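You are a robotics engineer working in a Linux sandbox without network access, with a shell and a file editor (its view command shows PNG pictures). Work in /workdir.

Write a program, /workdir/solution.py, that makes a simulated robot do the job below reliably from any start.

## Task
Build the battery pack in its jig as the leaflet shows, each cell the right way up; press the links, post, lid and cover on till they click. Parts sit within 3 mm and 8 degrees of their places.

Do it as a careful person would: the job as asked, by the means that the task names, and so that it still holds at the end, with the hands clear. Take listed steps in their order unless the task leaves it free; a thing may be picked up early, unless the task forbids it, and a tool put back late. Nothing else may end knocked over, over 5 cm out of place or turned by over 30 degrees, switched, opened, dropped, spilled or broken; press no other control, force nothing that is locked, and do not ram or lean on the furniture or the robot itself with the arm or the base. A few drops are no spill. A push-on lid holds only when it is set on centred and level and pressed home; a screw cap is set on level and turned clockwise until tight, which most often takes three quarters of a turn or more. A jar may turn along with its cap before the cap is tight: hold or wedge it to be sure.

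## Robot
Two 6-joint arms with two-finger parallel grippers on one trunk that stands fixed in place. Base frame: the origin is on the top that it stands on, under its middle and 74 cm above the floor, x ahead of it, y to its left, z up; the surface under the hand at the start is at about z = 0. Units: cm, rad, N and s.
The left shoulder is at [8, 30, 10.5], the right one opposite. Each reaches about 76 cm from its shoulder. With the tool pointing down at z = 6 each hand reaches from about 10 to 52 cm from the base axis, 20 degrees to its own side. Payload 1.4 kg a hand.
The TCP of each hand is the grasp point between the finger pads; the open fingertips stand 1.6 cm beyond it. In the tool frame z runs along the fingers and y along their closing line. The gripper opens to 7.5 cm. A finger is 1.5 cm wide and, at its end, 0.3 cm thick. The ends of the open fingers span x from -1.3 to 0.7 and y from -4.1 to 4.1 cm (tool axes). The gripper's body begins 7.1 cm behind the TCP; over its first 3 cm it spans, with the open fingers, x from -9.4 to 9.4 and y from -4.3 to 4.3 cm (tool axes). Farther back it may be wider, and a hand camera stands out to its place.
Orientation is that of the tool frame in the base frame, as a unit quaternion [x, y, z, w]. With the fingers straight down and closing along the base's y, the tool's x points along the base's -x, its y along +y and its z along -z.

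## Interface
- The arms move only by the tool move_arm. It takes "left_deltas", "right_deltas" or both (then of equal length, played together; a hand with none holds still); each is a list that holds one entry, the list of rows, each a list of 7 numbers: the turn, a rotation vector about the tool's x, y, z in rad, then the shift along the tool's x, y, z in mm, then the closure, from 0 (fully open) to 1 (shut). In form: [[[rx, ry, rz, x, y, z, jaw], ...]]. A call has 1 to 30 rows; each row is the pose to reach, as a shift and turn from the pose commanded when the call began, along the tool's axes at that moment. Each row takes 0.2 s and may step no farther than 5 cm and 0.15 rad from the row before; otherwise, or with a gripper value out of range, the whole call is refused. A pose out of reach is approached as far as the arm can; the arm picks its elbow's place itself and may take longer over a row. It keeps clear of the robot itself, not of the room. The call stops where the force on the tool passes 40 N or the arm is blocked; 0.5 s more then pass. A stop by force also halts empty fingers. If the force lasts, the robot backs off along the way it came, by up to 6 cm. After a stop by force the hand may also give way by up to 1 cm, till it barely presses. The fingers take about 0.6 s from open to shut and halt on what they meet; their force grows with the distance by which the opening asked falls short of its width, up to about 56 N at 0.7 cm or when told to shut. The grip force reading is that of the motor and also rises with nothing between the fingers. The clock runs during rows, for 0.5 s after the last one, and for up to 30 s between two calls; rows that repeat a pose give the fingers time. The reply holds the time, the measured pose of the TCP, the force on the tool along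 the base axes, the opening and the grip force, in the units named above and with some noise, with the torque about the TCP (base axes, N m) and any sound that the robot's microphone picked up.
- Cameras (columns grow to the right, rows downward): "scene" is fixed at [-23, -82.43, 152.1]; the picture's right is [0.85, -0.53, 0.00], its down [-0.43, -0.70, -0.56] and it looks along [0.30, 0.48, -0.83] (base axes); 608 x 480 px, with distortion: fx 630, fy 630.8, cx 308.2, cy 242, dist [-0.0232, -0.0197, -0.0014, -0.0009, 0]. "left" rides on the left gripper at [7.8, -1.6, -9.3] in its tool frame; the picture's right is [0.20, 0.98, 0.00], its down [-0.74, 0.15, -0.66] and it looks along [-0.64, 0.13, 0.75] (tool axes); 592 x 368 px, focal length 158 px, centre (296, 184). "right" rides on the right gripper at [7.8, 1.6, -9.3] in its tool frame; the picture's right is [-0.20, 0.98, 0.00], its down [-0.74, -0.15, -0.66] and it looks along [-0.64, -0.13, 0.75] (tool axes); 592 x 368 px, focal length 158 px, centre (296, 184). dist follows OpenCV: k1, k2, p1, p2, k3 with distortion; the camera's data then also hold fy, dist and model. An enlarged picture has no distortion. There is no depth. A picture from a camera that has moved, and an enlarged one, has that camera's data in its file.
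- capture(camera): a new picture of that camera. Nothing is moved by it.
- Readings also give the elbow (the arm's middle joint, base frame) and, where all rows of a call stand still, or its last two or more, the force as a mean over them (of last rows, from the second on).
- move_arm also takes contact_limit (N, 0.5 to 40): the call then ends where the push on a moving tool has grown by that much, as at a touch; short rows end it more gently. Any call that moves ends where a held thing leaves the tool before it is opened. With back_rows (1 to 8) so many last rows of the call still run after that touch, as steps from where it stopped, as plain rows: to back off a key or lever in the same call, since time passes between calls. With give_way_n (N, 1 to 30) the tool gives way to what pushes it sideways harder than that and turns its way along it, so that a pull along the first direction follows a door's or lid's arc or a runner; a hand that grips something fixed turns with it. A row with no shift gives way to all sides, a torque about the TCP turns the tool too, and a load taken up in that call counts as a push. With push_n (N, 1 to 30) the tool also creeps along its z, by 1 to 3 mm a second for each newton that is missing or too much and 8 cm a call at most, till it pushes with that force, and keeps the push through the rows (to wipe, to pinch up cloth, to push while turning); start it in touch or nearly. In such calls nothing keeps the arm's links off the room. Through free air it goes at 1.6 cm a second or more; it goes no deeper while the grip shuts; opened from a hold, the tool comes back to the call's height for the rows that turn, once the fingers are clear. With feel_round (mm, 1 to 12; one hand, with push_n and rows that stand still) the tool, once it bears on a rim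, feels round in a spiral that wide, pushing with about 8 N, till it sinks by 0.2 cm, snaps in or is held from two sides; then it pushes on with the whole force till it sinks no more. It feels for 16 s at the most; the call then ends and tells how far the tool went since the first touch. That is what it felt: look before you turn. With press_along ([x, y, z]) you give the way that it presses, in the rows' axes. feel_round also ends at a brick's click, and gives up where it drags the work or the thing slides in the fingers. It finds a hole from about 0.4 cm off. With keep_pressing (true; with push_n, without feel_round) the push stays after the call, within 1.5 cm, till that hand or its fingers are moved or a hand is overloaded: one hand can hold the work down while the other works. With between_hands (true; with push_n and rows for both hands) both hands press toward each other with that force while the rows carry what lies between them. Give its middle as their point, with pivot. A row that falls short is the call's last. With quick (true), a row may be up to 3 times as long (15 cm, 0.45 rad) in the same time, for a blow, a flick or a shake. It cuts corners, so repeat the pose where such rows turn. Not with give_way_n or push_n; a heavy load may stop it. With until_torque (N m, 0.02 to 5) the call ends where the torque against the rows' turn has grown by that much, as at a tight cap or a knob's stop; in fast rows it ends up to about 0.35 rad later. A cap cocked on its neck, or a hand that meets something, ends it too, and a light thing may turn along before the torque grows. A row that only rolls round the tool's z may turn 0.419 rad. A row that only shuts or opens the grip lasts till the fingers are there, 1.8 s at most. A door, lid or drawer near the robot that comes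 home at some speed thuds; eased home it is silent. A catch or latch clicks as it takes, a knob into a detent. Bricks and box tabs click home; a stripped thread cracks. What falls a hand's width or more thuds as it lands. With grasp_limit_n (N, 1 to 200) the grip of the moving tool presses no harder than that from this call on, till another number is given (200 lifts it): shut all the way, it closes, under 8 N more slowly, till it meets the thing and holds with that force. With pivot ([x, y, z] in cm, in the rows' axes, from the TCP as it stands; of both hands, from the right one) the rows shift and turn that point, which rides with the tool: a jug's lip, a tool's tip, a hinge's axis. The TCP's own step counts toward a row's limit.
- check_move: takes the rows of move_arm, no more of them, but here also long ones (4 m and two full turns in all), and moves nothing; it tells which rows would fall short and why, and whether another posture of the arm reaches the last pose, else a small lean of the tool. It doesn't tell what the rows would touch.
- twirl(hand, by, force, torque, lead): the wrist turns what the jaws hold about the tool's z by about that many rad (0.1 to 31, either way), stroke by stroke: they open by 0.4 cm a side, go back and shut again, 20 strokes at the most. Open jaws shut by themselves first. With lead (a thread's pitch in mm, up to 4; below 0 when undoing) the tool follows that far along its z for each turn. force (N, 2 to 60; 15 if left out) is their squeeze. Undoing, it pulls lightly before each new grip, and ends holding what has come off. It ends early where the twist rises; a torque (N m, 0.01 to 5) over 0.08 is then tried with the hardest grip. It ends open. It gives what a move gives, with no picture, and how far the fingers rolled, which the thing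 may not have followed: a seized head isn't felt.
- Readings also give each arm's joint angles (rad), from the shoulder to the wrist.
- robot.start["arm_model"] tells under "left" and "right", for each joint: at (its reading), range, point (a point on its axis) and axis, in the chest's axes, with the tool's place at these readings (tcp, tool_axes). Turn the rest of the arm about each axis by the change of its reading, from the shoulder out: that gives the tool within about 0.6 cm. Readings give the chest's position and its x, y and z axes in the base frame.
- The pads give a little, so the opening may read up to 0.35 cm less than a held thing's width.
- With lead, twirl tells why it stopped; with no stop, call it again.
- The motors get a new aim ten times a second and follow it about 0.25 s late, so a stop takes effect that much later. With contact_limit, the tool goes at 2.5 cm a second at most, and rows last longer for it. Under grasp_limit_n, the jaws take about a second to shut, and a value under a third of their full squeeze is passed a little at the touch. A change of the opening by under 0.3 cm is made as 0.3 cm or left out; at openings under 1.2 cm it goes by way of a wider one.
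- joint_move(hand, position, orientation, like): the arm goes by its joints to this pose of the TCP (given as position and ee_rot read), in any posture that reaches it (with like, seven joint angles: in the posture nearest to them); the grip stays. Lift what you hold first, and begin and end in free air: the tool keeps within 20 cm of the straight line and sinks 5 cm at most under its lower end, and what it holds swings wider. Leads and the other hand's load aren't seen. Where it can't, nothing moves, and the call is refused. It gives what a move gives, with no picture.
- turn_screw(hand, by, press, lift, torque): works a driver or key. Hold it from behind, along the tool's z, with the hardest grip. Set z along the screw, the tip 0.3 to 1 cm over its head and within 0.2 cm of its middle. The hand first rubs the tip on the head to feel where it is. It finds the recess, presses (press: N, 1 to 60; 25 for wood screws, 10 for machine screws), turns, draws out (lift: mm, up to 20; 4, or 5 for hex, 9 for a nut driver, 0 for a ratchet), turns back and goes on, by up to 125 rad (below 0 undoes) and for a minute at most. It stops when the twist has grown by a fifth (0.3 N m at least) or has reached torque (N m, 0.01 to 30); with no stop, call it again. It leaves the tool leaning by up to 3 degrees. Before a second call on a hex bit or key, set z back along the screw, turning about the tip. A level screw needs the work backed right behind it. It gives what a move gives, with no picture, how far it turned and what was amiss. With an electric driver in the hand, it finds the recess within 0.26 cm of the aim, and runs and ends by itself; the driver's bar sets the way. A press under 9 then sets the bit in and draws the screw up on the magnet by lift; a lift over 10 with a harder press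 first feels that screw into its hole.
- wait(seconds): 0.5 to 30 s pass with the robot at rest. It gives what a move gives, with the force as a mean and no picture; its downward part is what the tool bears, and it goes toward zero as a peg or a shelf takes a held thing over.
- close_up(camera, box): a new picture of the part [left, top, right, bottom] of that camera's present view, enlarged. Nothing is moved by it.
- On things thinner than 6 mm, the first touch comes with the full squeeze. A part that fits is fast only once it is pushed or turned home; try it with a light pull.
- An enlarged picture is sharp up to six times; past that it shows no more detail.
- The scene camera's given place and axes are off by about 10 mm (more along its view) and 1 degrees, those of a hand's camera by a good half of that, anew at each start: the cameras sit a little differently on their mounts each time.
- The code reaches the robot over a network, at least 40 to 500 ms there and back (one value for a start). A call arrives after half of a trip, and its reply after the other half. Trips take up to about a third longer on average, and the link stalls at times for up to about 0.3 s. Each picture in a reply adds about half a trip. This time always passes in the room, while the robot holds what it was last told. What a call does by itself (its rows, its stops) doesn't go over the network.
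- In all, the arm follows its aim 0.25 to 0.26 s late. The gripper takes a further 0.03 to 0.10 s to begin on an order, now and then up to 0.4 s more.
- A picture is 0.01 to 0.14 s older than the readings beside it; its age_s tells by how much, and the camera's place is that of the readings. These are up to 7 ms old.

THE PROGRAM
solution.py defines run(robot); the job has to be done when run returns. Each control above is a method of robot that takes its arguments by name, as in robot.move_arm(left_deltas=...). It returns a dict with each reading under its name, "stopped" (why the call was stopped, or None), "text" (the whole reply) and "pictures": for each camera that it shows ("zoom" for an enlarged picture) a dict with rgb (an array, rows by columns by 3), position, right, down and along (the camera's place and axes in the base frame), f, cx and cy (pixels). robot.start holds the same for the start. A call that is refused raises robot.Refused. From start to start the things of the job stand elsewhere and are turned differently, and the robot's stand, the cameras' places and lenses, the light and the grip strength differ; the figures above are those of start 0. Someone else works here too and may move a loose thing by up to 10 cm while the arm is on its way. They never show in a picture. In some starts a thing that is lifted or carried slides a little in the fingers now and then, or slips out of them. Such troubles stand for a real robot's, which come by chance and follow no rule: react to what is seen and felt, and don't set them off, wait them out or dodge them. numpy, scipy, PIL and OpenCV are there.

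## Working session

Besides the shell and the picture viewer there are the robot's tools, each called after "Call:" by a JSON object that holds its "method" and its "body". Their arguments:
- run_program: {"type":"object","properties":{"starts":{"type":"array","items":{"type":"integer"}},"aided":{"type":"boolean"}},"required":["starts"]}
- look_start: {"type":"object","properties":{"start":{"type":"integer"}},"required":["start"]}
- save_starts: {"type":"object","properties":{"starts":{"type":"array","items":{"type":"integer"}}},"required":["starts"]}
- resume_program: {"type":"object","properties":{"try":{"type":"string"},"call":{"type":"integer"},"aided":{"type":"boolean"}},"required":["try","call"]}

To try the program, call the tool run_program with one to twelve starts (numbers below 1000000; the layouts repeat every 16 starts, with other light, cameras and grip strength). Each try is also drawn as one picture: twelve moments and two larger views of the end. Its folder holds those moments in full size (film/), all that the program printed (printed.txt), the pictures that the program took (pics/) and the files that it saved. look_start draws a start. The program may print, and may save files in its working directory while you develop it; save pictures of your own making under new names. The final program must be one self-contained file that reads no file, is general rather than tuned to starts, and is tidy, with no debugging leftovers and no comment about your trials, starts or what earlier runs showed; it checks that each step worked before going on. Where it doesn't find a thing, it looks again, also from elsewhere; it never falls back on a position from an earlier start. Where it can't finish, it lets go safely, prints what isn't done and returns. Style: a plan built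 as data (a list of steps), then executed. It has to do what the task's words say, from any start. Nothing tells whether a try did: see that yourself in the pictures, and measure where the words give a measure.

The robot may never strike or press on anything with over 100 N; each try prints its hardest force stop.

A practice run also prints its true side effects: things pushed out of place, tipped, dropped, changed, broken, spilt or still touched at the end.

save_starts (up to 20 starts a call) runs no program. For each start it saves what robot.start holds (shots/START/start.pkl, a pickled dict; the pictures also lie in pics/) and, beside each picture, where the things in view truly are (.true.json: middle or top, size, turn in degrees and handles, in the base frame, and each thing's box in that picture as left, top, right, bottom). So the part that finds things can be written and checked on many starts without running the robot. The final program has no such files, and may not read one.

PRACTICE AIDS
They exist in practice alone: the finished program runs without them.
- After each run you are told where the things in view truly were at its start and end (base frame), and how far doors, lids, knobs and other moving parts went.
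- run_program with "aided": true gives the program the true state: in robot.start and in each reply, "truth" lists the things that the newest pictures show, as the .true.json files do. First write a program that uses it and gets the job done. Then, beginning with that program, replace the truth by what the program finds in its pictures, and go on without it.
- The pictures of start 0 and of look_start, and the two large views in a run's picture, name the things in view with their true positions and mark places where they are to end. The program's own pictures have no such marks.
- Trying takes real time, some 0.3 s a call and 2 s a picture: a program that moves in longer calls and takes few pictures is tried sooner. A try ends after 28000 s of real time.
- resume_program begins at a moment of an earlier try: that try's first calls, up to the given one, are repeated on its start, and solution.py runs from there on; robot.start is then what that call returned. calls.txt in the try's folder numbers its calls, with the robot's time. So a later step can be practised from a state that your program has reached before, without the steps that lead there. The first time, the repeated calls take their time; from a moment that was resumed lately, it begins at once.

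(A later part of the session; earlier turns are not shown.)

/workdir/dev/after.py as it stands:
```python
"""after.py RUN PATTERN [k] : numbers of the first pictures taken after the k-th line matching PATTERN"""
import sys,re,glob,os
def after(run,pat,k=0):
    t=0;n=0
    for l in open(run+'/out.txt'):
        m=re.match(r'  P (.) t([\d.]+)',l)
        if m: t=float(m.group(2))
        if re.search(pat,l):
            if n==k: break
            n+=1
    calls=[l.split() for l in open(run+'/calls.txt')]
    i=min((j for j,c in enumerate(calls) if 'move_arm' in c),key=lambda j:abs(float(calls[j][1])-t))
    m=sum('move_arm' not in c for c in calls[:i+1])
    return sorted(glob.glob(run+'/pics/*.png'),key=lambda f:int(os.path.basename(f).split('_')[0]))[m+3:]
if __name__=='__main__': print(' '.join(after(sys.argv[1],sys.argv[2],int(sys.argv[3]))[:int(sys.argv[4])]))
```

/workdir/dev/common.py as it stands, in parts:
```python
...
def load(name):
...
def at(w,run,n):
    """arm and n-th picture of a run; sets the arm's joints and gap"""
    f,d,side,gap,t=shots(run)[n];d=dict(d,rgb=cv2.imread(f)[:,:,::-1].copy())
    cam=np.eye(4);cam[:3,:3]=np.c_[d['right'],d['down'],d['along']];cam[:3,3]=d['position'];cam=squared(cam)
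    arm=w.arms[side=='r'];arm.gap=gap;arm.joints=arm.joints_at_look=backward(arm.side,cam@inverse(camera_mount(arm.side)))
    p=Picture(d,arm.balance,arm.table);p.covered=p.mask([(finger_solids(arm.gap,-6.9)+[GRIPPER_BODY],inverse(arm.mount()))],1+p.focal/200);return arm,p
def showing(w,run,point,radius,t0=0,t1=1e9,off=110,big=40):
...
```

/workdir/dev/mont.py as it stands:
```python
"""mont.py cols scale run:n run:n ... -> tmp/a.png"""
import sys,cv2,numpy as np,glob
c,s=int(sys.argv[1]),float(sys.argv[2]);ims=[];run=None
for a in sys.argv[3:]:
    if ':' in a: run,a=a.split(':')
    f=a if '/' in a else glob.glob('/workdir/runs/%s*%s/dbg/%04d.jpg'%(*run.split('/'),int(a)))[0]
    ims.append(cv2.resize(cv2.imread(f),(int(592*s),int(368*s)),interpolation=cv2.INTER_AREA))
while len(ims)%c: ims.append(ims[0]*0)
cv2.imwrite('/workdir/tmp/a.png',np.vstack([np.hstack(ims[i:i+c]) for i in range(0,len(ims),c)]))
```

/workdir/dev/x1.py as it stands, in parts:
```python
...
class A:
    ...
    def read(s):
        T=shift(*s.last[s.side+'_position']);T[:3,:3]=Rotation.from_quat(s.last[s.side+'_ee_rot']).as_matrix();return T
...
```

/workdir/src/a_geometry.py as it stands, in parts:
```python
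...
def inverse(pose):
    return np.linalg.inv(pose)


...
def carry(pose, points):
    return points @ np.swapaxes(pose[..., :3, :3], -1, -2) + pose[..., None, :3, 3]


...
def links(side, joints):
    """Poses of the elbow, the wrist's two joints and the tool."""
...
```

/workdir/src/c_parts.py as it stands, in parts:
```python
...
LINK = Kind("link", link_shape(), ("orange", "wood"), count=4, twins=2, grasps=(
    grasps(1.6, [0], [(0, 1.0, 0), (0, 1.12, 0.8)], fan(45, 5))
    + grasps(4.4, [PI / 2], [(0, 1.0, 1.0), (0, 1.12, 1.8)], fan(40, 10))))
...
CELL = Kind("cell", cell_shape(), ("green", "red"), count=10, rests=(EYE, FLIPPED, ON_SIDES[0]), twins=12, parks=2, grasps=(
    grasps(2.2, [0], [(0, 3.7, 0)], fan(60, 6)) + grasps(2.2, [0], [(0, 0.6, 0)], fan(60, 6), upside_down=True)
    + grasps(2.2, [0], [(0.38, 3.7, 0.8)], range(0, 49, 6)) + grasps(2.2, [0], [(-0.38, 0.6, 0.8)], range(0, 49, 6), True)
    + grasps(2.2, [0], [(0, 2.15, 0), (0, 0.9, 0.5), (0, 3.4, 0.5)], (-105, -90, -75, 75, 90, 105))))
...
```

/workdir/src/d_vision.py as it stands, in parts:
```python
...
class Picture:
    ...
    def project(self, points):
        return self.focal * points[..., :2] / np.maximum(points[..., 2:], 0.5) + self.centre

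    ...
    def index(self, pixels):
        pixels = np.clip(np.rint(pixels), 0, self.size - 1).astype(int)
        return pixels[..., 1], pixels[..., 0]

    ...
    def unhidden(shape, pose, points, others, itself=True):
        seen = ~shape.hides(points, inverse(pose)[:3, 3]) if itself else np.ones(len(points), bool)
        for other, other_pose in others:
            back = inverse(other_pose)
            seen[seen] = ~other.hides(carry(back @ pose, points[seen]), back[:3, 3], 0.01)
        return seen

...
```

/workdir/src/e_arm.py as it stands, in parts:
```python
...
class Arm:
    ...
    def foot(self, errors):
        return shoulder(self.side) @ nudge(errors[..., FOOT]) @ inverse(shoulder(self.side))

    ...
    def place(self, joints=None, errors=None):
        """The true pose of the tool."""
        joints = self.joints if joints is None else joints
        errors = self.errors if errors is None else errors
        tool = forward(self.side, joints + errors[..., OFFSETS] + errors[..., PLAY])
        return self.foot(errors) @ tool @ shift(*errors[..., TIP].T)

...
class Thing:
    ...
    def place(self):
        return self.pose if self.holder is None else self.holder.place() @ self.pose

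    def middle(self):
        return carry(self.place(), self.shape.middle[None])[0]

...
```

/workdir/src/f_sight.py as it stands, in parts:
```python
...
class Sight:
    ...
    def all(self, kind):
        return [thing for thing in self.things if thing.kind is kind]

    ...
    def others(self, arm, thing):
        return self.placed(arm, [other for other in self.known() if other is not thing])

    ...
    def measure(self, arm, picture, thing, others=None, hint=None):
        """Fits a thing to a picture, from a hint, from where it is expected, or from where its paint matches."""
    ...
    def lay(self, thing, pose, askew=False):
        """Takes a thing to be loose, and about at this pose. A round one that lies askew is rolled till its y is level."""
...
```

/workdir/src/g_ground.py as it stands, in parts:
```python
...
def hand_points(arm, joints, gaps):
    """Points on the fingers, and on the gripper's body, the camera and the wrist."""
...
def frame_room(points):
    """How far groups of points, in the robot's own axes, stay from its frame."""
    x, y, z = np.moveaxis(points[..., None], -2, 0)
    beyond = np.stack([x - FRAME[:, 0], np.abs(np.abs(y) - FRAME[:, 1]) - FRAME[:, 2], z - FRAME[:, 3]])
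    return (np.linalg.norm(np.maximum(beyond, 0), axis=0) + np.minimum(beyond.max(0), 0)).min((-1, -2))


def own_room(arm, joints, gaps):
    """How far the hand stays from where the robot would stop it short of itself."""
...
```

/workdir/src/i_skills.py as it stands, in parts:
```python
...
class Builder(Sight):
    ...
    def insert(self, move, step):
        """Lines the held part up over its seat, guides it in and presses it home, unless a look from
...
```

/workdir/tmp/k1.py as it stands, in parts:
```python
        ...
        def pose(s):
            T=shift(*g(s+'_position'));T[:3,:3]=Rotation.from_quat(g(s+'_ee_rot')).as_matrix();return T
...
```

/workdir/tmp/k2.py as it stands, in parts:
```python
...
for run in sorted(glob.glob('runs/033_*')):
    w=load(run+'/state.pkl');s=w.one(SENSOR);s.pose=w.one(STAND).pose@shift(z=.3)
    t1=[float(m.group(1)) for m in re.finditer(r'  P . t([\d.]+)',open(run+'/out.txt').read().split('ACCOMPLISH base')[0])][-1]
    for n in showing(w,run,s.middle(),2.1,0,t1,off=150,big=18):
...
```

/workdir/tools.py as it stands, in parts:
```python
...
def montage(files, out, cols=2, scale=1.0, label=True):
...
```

```bash
cd /workdir && sed -n '815,850p;877,894p' runs/034_start81/out.txt | grep -v "^  M.* \(jig\|rack\|sensor stand\)" | sed 's/^TEXT.*\(hand out of reach[^/]*\).*/TEXT \1/' | cut -c1-210; grep -n -B3 -A3 "NEXT_MOVE NONE" runs/034_start86/out.txt runs/034_start92/out.txt | cut -c18-200; grep "^VIEW" runs/034_start86/out.txt | head -22 | cut -c1-40 | uniq -c -w 18
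```

```text
NEXT_MOVE left post (9.58 -17.17 1.00 y-165.6 t89.9) w2.6 tool [  6.45 -17.97   2.24] tilt 10  drop 0.00 final False cpu 9.8/201
  P l t1075.5 n1 [21.33 41.17 17.13] off [ 1.04  0.06 -1.42] c F [ 0.  1. -0.] g2.21 
  P r t1084.5 n36 [ 26.8  -42.42  16.89] off [ 2.19  1.67 -4.95] c F [ 1. -1.  0.] g2.21 
  P l t1093.6 n35 [  6.33 -18.07   9.57] off [ 1.29 -0.26  7.7 ] c F [-0.  3. -0.] g2.21 
  P l t1094.8 n1 [  6.35 -18.07   9.47] off [ 2.19 -0.17  6.28] c F [0. 1. 1.] g4.13 
VIEW missing  cpu 0.4/203
  M 271 l post e0.88 p0.96 OK (9.37 -17.20 1.06 y-165.7 t89.8) step [-0.17  0.18  0.14  0.6   0.18  2.05]
  M 272 l post e0.09 p0.30 -- (7.65 -18.27 0.00 y62.8 t0.0) step [-0.01  0.03 -0.32 -0.21 -2.43  0.05]
  M 273 l post e0.07 p0.52 -- (7.49 -18.48 1.00 y61.1 t90.0) step [ 1.36 -0.01 -0.    0.14 -0.71  1.13]
  P l t1098.8 n2 [  6.11 -18.08   5.29] off [-1.69 -1.19  0.46] w F [ 1. -2.  1.] g4.13 
  P l t1101.0 n5 [  6.17 -17.38   2.56] off [-1.11  5.84  3.17] w F [-2.  2.  1.] g4.10 
  P l t1102.0 n1 [  6.01 -17.44   2.46] off [-2.72  5.25  2.14] w F [-1.  7.  2.] g4.10 
  P l t1102.9 n1 [  6.16 -17.46   2.47] off [-1.24  5.07  2.24] w F [-1.  7.  3.] g4.08 
  P l t1104.0 n1 [  6.13 -17.49   2.42] off [-1.53  4.74  1.77] w F [1. 2. 4.] g4.08 
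  P l t1105.0 n1 [  6.13 -17.49   2.43] off [-1.52  4.75  1.86] w F [-0.  2.  4.] g4.08 
RECOVER 2
  P l t1106.0 n1 [  6.22 -17.46   2.46] off [0.86 0.27 0.33] c F [ 1. -5.  5.] g4.08 
  P l t1107.0 n1 [  6.64 -18.16   5.  ] off [ 4.27 -6.94 -4.66] w F [ 0. -4.  0.] g4.13 
  P r t1108.0 n1 [ 26.82 -42.44  16.92] off [ 0.1  -0.1   0.31] c F [-0.  0.  0.] g2.21 
NEXT_MOVE left post (9.41 -17.17 1.00 y-165.7 t89.9) w2.6 tool [  6.45 -17.92   2.2 ] tilt 20  drop 0.00 final False cpu 7.5/212
  P l t1133.1 n74 [  6.33 -18.35   9.72] off [ 1.42 -2.47  6.35] c F [ 0. -2.  1.] g4.13 
VIEW missing  cpu 0.3/213
  M 274 l post e0.70 p0.96 OK (9.41 -17.25 1.03 y-166.3 t89.6) step [-0.64  0.32  0.21  0.28 -0.76  0.23]
  M 275 l post e0.71 p0.96 OK (9.39 -17.26 1.01 y-166.4 t89.6) step [20.7   0.4   0.17  0.05  3.3   0.98]
  M 276 l post e0.21 p0.51 -- (8.59 -17.46 -0.02 y18.2 t0.0) step [-0.02 -0.04 -7.18  2.12  0.56 -0.19]
  P l t1137.7 n2 [  6.82 -17.88   5.  ] off [ 3.67  0.36 -2.01] w F [-2.  2.  0.] g4.13 
  P l t1139.7 n4 [  6.51 -17.49   2.81] off [0.5  4.31 6.02] w F [-0.  2.  4.] g4.10 
TEXT hand out of reach, approached as far as the arm can: row 1 (row 1: the arm would meet the robot's body; short by 0.4 cm and 0.017 rad) 
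  P l t1140.7 n1 [  6.51 -17.49   2.8 ] off [0.5  4.31 5.92] w F [0. 2. 3.] g4.10 
TEXT hand out of reach, approached as far as the arm can: row 1 (row 1: the arm would meet the robot's body; short by 1.7 cm and 0.017 rad) 
  P l t1141.7 n1 [  6.5  -17.49   2.79] off [0.4  4.31 5.82] w F [0. 2. 3.] g4.10 
TEXT hand out of reach, approached as far as the arm can: row 1 (row 1: the arm would meet the robot's body; short by 1.8 cm and 0.017 rad) 
  P l t1142.8 n1 [  6.5  -17.49   2.78] off [0.4  4.31 5.72] w F [-0.  3.  3.] g4.10 
TEXT hand out of reach, approached as far as the arm can: row 1 (row 1: the arm would meet the robot's body; short by 1.8 cm and 0.017 rad) 
  P l t1143.8 n1 [  6.5  -17.48   2.78] off [0.39 4.4  5.72] w F [1. 3. 4.] g4.10 
RECOVER 3
NEXT_MOVE right post (21.80 14.50 1.01 y180.0 t90.0) w2.6 tool [17.9  14.5   2.13] tilt 30  drop 0.00 final False cpu 0.0/239
  P r t1211.3 n1 [ 26.77 -42.37  16.73] off [-0.53  0.7  -1.83] c F [-1.  0.  0.] g2.21 
  P l t1215.3 n15 [21.64 41.22 17.08] off [ 0.24 -0.82 -0.78] w F [-1.  0. -1.] g5.00 
  P r t1228.7 n57 [17.63 14.71  9.13] off [-1.49  2.44  6.96] c F [ 0. -3.  0.] g2.21 
  P r t1229.9 n1 [17.66 14.66  8.87] off [0.4  0.59 4.4 ] c F [ 0. -3.  0.] g4.10 
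VIEW missing  cpu 0.8/240
  M 283 r post e0.80 p0.96 OK (21.73 14.54 0.92 y-179.8 t90.1) step [ 0.18 -0.06 -0.21 -0.86  0.43  0.69]
  M 284 r post e0.65 p0.63 OK (17.14 14.50 0.93 y0.8 t90.0) step [ 9.17  0.03  0.15  0.8   5.2  -0.46]
  M 285 r post e0.10 p0.09 -- (20.31 13.99 -0.00 y55.0 t0.0) step [ 0.01 -0.01 -2.74  0.4  -0.   -0.  ]
TEXT hand out of reach, approached as far as the arm can: row 2 (row 2: the arm would meet the robot's body; short by 0.3 cm and 0.0 rad) 
  P r t1234.5 n2 [17.81 14.48  5.67] off [-0.19 -0.31  5.55] w F [-2. -3.  0.] g4.10 
TEXT hand out of reach, approached as far as the arm can: row 1 (row 1: the arm would meet the robot's body; short by 1.1 cm and 0.0 rad) 
  P r t1235.5 n6 [17.81 14.47  5.68] off [-0.19 -0.44 35.65] w F [-0.  2.  2.] g4.10 
RECOVER 4
  P l t1236.6 n1 [21.68 41.24 17.19] off [0.34 0.26 1.12] c F [-0. -0. -0.] g5.00 
  P r t1237.6 n1 [17.81 14.47  5.68] off [0. 0. 0.] c F [-0.  0.  0.] g4.10 
  P r t1238.7 n1 [17.99 14.4   8.23] off [ 1.83 -0.65 -4.45] w F [ 0. -2. -2.] g4.10 
out.txt-192-  M 129 r base e0.95 p0.97 OK (43.13 4.88 0.05 y-72.4 t0.3) step [ 0.28 -0.13  0.05  1.64  0.84  1.83]
out.txt-193-  M 130 r base e0.55 p0.97 -- (43.14 5.16 -0.22 y107.8 t0.3) step [ 0.05 -0.28 -0.95 -3.02 -1.61 -0.57]
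out.txt-194-  M 131 r base e0.59 p0.99 -- (43.88 2.60 -0.04 y107.5 t0.1) step [-0.04  0.1  -4.03 -3.06 -0.91  1.18]
out.txt:195:NEXT_MOVE NONE cpu 7.6/82
out.txt-196-NEXT_MOVE left base (43.04 4.92 -0.12 y-72.5 t0.1) w5.6 tool [41.69  9.21  2.75] tilt 30  drop 0.00 final False cpu 0.0/82
out.txt-197-  P r t252.0 n45 [ 25.47 -39.85  17.32] off [ 1.25 -0.15  2.48] c F [2. 0. 1.] g7.12 
out.txt-198-  P l t260.6 n36 [41.41  9.06  9.88] off [-1.05 -0.2  -2.3 ] c F [ 5. -2.  0.] g7.12 

out.txt-93-  M 69 r cell e0.85 p0.67 OK (30.46 -4.98 0.22 y-6.3 t0.3) step [-0.17 -0.19 -0.02  0.4  -0.16 -0.94]
out.txt-94-VIEW missing  cpu 2.2/40
out.txt-95-BEGIN  cpu 38.9/40
out.txt:96:NEXT_MOVE NONE cpu 3.3/43
out.txt-97-NEXT_MOVE right base (46.71 -25.65 -0.14 y103.0 t0.3) w5.6 tool [ 46.69 -25.64   2.86] tilt 0  drop 0.00 final False cpu 0.0/44
out.txt-98-  P r t112.0 n23 [ 46.63 -25.45  10.  ] off [-0.59  1.96  1.36] w F [-0.  0.  1.] g0.00 
out.txt-99-  P r t113.4 n1 [ 46.61 -25.49   9.75] off [-0.09  1.48  5.18] c F [-2. -1. -0.] g7.15 
      4 VIEW missing rack link cell cell cell ce
     17 VIEW missing cell cell cell cpu 6.0/27
      1 VIEW missing  cpu 1.8/61
```

```bash
cd /workdir && grep -n "askew OK\|ACCOMPLISH" runs/034_start89/out.txt | cut -c1-110 | awk '/ACCOMPLISH/{print substr($0,1,50);next} {c++; if(c%4==1)print}' | head -50
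```

```text
102:  M 77 r cell e0.93 p0.25 askew OK (29.28 -7.68 4.48 y-118.4 t179.6) step [-0.09 -2.9  -0.01  0.92 -0.36  
139:ACCOMPLISH base into the jig =================
177:ACCOMPLISH heat sensor into its hole =========
219:ACCOMPLISH plus-up cell 1 ====================
281:ACCOMPLISH plus-up cell 2 ====================
323:ACCOMPLISH plus-up cell 3 ====================
335:  M 145 r cell e0.85 p0.45 askew OK (34.68 -7.51 0.10 y-77.8 t6.1) step [-0.32  9.8   0.   -7.23 -0.23  0.
368:ACCOMPLISH plus-up cell 4 ====================
405:ACCOMPLISH plus-up cell 5 ====================
417:  M 170 r link e0.91 p0.24 askew OK (43.69 -33.89 0.16 y149.2 t0.9) step [ 2.    1.64  1.48  0.24  0.52 -0
447:ACCOMPLISH minus-up cell 1 ===================
457:  M 185 r cell e1.00 p0.20 askew OK (34.13 -2.85 4.49 y-33.9 t179.4) step [-0.6  -3.4   0.02  2.78 -3.58  
486:ACCOMPLISH minus-up cell 2 ===================
495:  M 197 r cell e0.99 p0.06 askew OK (29.28 -7.74 4.52 y82.8 t178.5) step [-0.84 -5.17 -0.    2.5  -1.34  6
506:  M 207 r cell e0.99 p0.06 askew OK (29.28 -7.75 4.56 y169.2 t178.6) step [ 1.18 -5.39  0.    0.53  0.95  
540:ACCOMPLISH minus-up cell 3 ===================
576:ACCOMPLISH minus-up cell 4 ===================
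589:  M 231 r cell e0.95 p0.22 askew OK (33.56 1.27 4.56 y154.7 t179.6) step [ 0.26 -9.71 -0.01  2.04  0.12  4
618:ACCOMPLISH minus-up cell 5 ===================
657:ACCOMPLISH link 1 ============================
690:ACCOMPLISH link 2 ============================
698:  M 263 r link e1.00 p0.22 askew OK (43.87 -34.14 0.03 y149.3 t0.1) step [-0.03 -0.12 -0.03  0.05 -0.01  0
702:  M 267 r link e1.00 p0.22 askew OK (43.87 -34.13 0.03 y149.3 t0.1) step [-0.04  0.09 -0.   -0.13  0.01 -0
708:  M 272 r link e0.97 p0.19 askew OK (43.82 -34.10 0.09 y-30.6 t0.3) step [ 1.01 -0.34  0.07  0.31  0.1  -0
741:ACCOMPLISH link 3 ============================
774:ACCOMPLISH link 4 ============================
807:  M 299 r post e0.74 p0.69 askew OK (42.31 -18.64 -0.17 y-89.6 t0.6) step [-1.36  0.29  4.5  -1.79 -0.28  
835:ACCOMPLISH terminal post =====================
880:ACCOMPLISH lid ============================== 
916:ACCOMPLISH contact cover =====================
```

```bash
cd /workdir && cat > tmp/k3.py <<'E'
exec(open('/workdir/dev/common.py').read())
for st,pos in (('runs/034_start81/trouble_02.pkl',0),('runs/034_start81/trouble_03.pkl',0),('runs/033_start65/trouble_01.pkl',0),('runs/033_start65/trouble_02.pkl',0),('runs/034_start81/trouble_04.pkl',1),('runs/034_start81/trouble_05.pkl',1),('runs/034_start81/trouble_01.pkl',0),('runs/034_start84/trouble_01.pkl',0),('runs/034_start84/trouble_01.pkl',1)):
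    w=load(st);a=w.arms[pos];o=w.arms[1-pos];q=a.joints[None];f,b=hand_points(a,q,a.gap);th=carry(inverse(o.foot(o.errors)),f)
    k=np.argmin([frame_room(p[None]) for p in th[0]]);L=links(a.side,a.joints)
    print(st[9:],a.side,a.place()[:3,3].round(1),'q',a.joints.round(2),'own %.1f'%own_room(a,q,a.gap)[0],'theirs %.2f'%frame_room(th)[0],th[0,k].round(1),'elbow/pitch/wrist',[x[:3,3].round(0).tolist() for x in L[:3]])
E
python3 tmp/k3.py; python3 dev/mont.py 3 0.8 034/89:197 185 263 231 77 299
```

```text
start81/trouble_02.pkl left [  6.1 -17.5   2.4] q [-1.38  0.75  1.21  1.25 -0.18  1.58] own 1.3 theirs 1.82 [  5.9 -18.7   5.3] elbow/pitch/wrist [[10.0, 10.0, 30.0], [14.0, -14.0, 26.0], [14.0, -14.0, 19.0]]
start81/trouble_03.pkl left [  6.5 -17.5   2.8] q [-1.5   0.74  1.15  1.27 -0.35 -1.44] own 1.6 theirs 1.78 [  4.  -18.5   4.8] elbow/pitch/wrist [[7.0, 10.0, 30.0], [9.0, -15.0, 28.0], [9.0, -15.0, 21.0]]
start65/trouble_01.pkl left [  6.4 -15.8   2.4] q [-1.38  0.75  1.22  1.24 -0.19  1.58] own 1.3 theirs 1.90 [  6.1 -18.5   5.2] elbow/pitch/wrist [[10.0, 10.0, 30.0], [14.0, -14.0, 26.0], [14.0, -14.0, 19.0]]
start65/trouble_02.pkl left [  6.8 -15.6   2.4] q [-1.5   0.74  1.16  1.26 -0.35 -1.43] own 1.6 theirs 2.03 [  4.3 -18.2   4.3] elbow/pitch/wrist [[7.0, 10.0, 30.0], [9.0, -15.0, 28.0], [9.0, -15.0, 20.0]]
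start81/trouble_04.pkl right [17.8 14.5  5.7] q [ 1.54  0.83  1.06  1.26 -0.51  1.64] own 2.3 theirs 5.03 [11.8 21.2  7.7] elbow/pitch/wrist [[7.0, -8.0, 28.0], [7.0, 17.0, 26.0], [7.0, 17.0, 19.0]]
start81/trouble_05.pkl right [17.8 14.7  6.2] q [ 1.55  0.84  1.04  1.27 -0.52  1.64] own 2.7 theirs 5.29 [11.8 21.4  8.1] elbow/pitch/wrist [[7.0, -8.0, 28.0], [7.0, 17.0, 26.0], [7.0, 17.0, 19.0]]
start81/trouble_01.pkl left [21.5 41.3 17.4] q [ 0.55 -0.02  1.66  1.5   0.01  0.  ] own 7.6 theirs 17.11 [20.3 44.4 15.5] elbow/pitch/wrist [[7.0, 31.0, 37.0], [28.0, 44.0, 41.0], [28.0, 44.0, 34.0]]
start84/trouble_01.pkl left [23.5 41.  17.3] q [ 0.55 -0.03  1.66  1.5   0.    0.01] own 7.5 theirs 18.21 [21.6 42.  16.3] elbow/pitch/wrist [[7.0, 31.0, 37.0], [28.0, 44.0, 41.0], [28.0, 44.0, 34.0]]
start84/trouble_01.pkl right [10.1 19.1  4.8] q [ 1.3   0.69  1.26  1.05  0.3  -1.96] own -0.2 theirs 0.60 [ 8.7 20.7  3.7] elbow/pitch/wrist [[11.0, -12.0, 31.0], [18.0, 12.0, 27.0], [18.0, 13.0, 20.0]]
```

View /workdir/tmp/a.png

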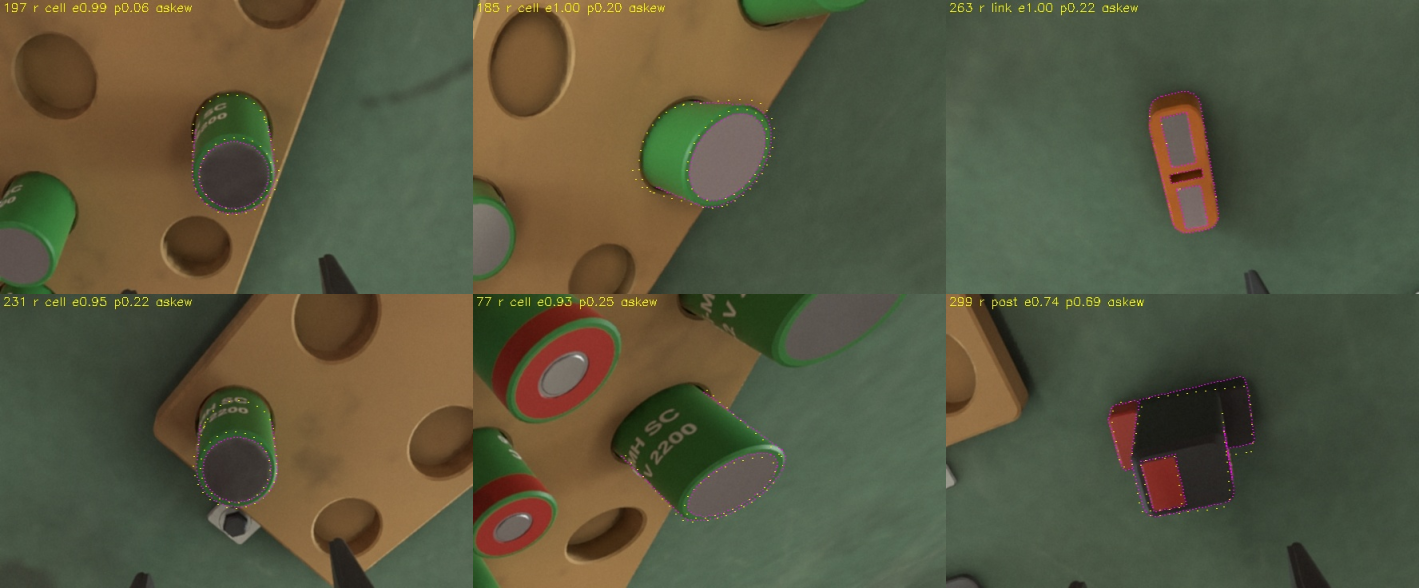

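```bash
cd /workdir && python3 - <<'E'
import sys;sys.path.insert(0,'dev');sys.path.insert(0,'.')
from after import after
import cv2,tools
fs=after('runs/034_start81','NEXT_MOVE left post',0)[:1]+after('runs/034_start81','NEXT_MOVE left post',1)[:1]+after('runs/033_start65','NEXT_MOVE left post',0)[:2]
print(fs);tools.montage([cv2.resize(cv2.imread(f),None,fx=1.25,fy=1.25) for f in fs],'tmp/a.png',2)
E
```

```text
['runs/034_start81/pics/679_zoom.png', 'runs/034_start81/pics/702_left.png', 'runs/033_start65/pics/609_zoom.png', 'runs/033_start65/pics/610_zoom.png']
```

View /workdir/tmp/a.png

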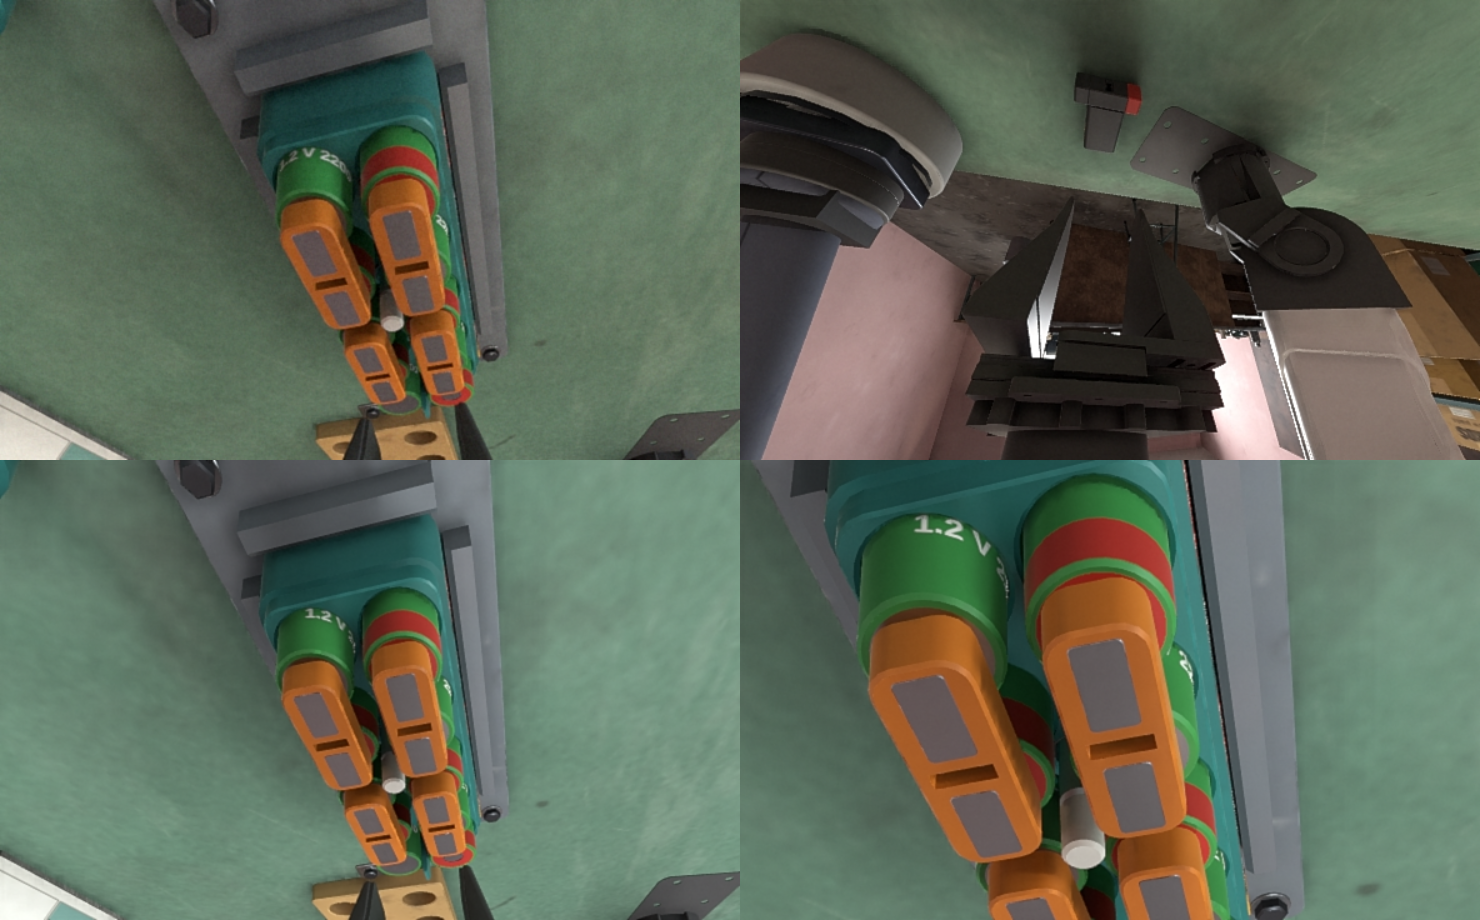

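```bash
cd /workdir && cat > tmp/k4.py <<'E'
exec(open('/workdir/dev/common.py').read())
for run in sorted(glob.glob('runs/03[34]_*')):
    w=load(run+'/state.pkl');T=[]
    t1=[float(m.group(1)) for m in re.finditer(r'  P . t([\d.]+)',open(run+'/out.txt').read().split('ACCOMPLISH plus-up cell 5')[0])][-1]
    for s in [t for t in w.all(CELL) if t.pose is not None and t.pose[2,2]<0][:2]+[t for t in w.all(LINK) if t.pose is not None][:1]:
        for n in showing(w,run,s.middle(),2.1,0,t1,off=150,big=40)[:3]:
            arm,p=at(w,run,n);w.lay(s,s.pose);si=w.measure(arm,p,s)
            if si.edges<.75: continue
            sh=s.shape;k=p.unhidden(sh,si.pose,sh.spots,w.others(arm,s))&(sh.paints=='metal')
            if k.sum()>5: T.append(np.median(p.tint[p.index(p.project(carry(si.pose,sh.spots[k])))],0))
    if T: print(run[-2:],np.min(T,0).round(2),np.max(T,0).round(2))
E
python3 tmp/k4.py
```

```text
64 [-0.01 -0.04  0.07] [0.16 0.02 0.64]
65 [ 0.   -0.01  0.01] [0.11 0.   0.74]
66 [ 0.08  0.   -0.02] [0.12 0.02 0.11]
67 [-0.02 -0.01 -0.12] [0.14 0.04 0.73]
68 [-0.04 -0.02 -0.9 ] [0.11 0.06 0.79]
71 [0.01 0.01 0.68] [0.01 0.01 0.68]
72 [-0.03  0.   -0.35] [0.14 0.05 0.82]
73 [ 0.03 -0.08 -0.23] [ 0.15 -0.05  0.26]
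74 [-0.01 -0.02 -0.55] [0.11 0.02 0.44]
75 [ 0.02  0.03 -0.12] [ 0.07  0.05 -0.05]
77 [-0.06  0.01 -0.14] [0.11 0.09 0.66]
78 [ 0.02 -0.05 -0.98] [ 0.09 -0.01 -0.06]
80 [-0.01 -0.01 -0.05] [0.1  0.01 0.84]
81 [ 0.06 -0.08  0.1 ] [ 0.12 -0.02  0.31]
83 [ 0.02 -0.1  -0.13] [ 0.12 -0.01  0.7 ]
84 [-0.04 -0.02 -0.88] [0.06 0.04 0.65]
85 [ 0.   -0.01 -0.32] [0.05 0.03 0.07]
86 [-0.69 -0.61 -0.25] [0.13 0.06 0.63]
87 [-0.04 -0.01 -0.09] [0.16 0.1  0.56]
88 [ 0.04 -0.05 -0.09] [ 0.13 -0.03  0.58]
89 [ 0.13 -0.05 -0.02] [ 0.18 -0.02  0.28]
92 [-0.02 -0.08 -0.36] [0.08 0.01 0.31]
93 [ 0.08 -0.   -0.01] [0.15 0.04 0.02]
95 [-0.01 -0.   -0.  ] [0.1  0.02 0.52]
```

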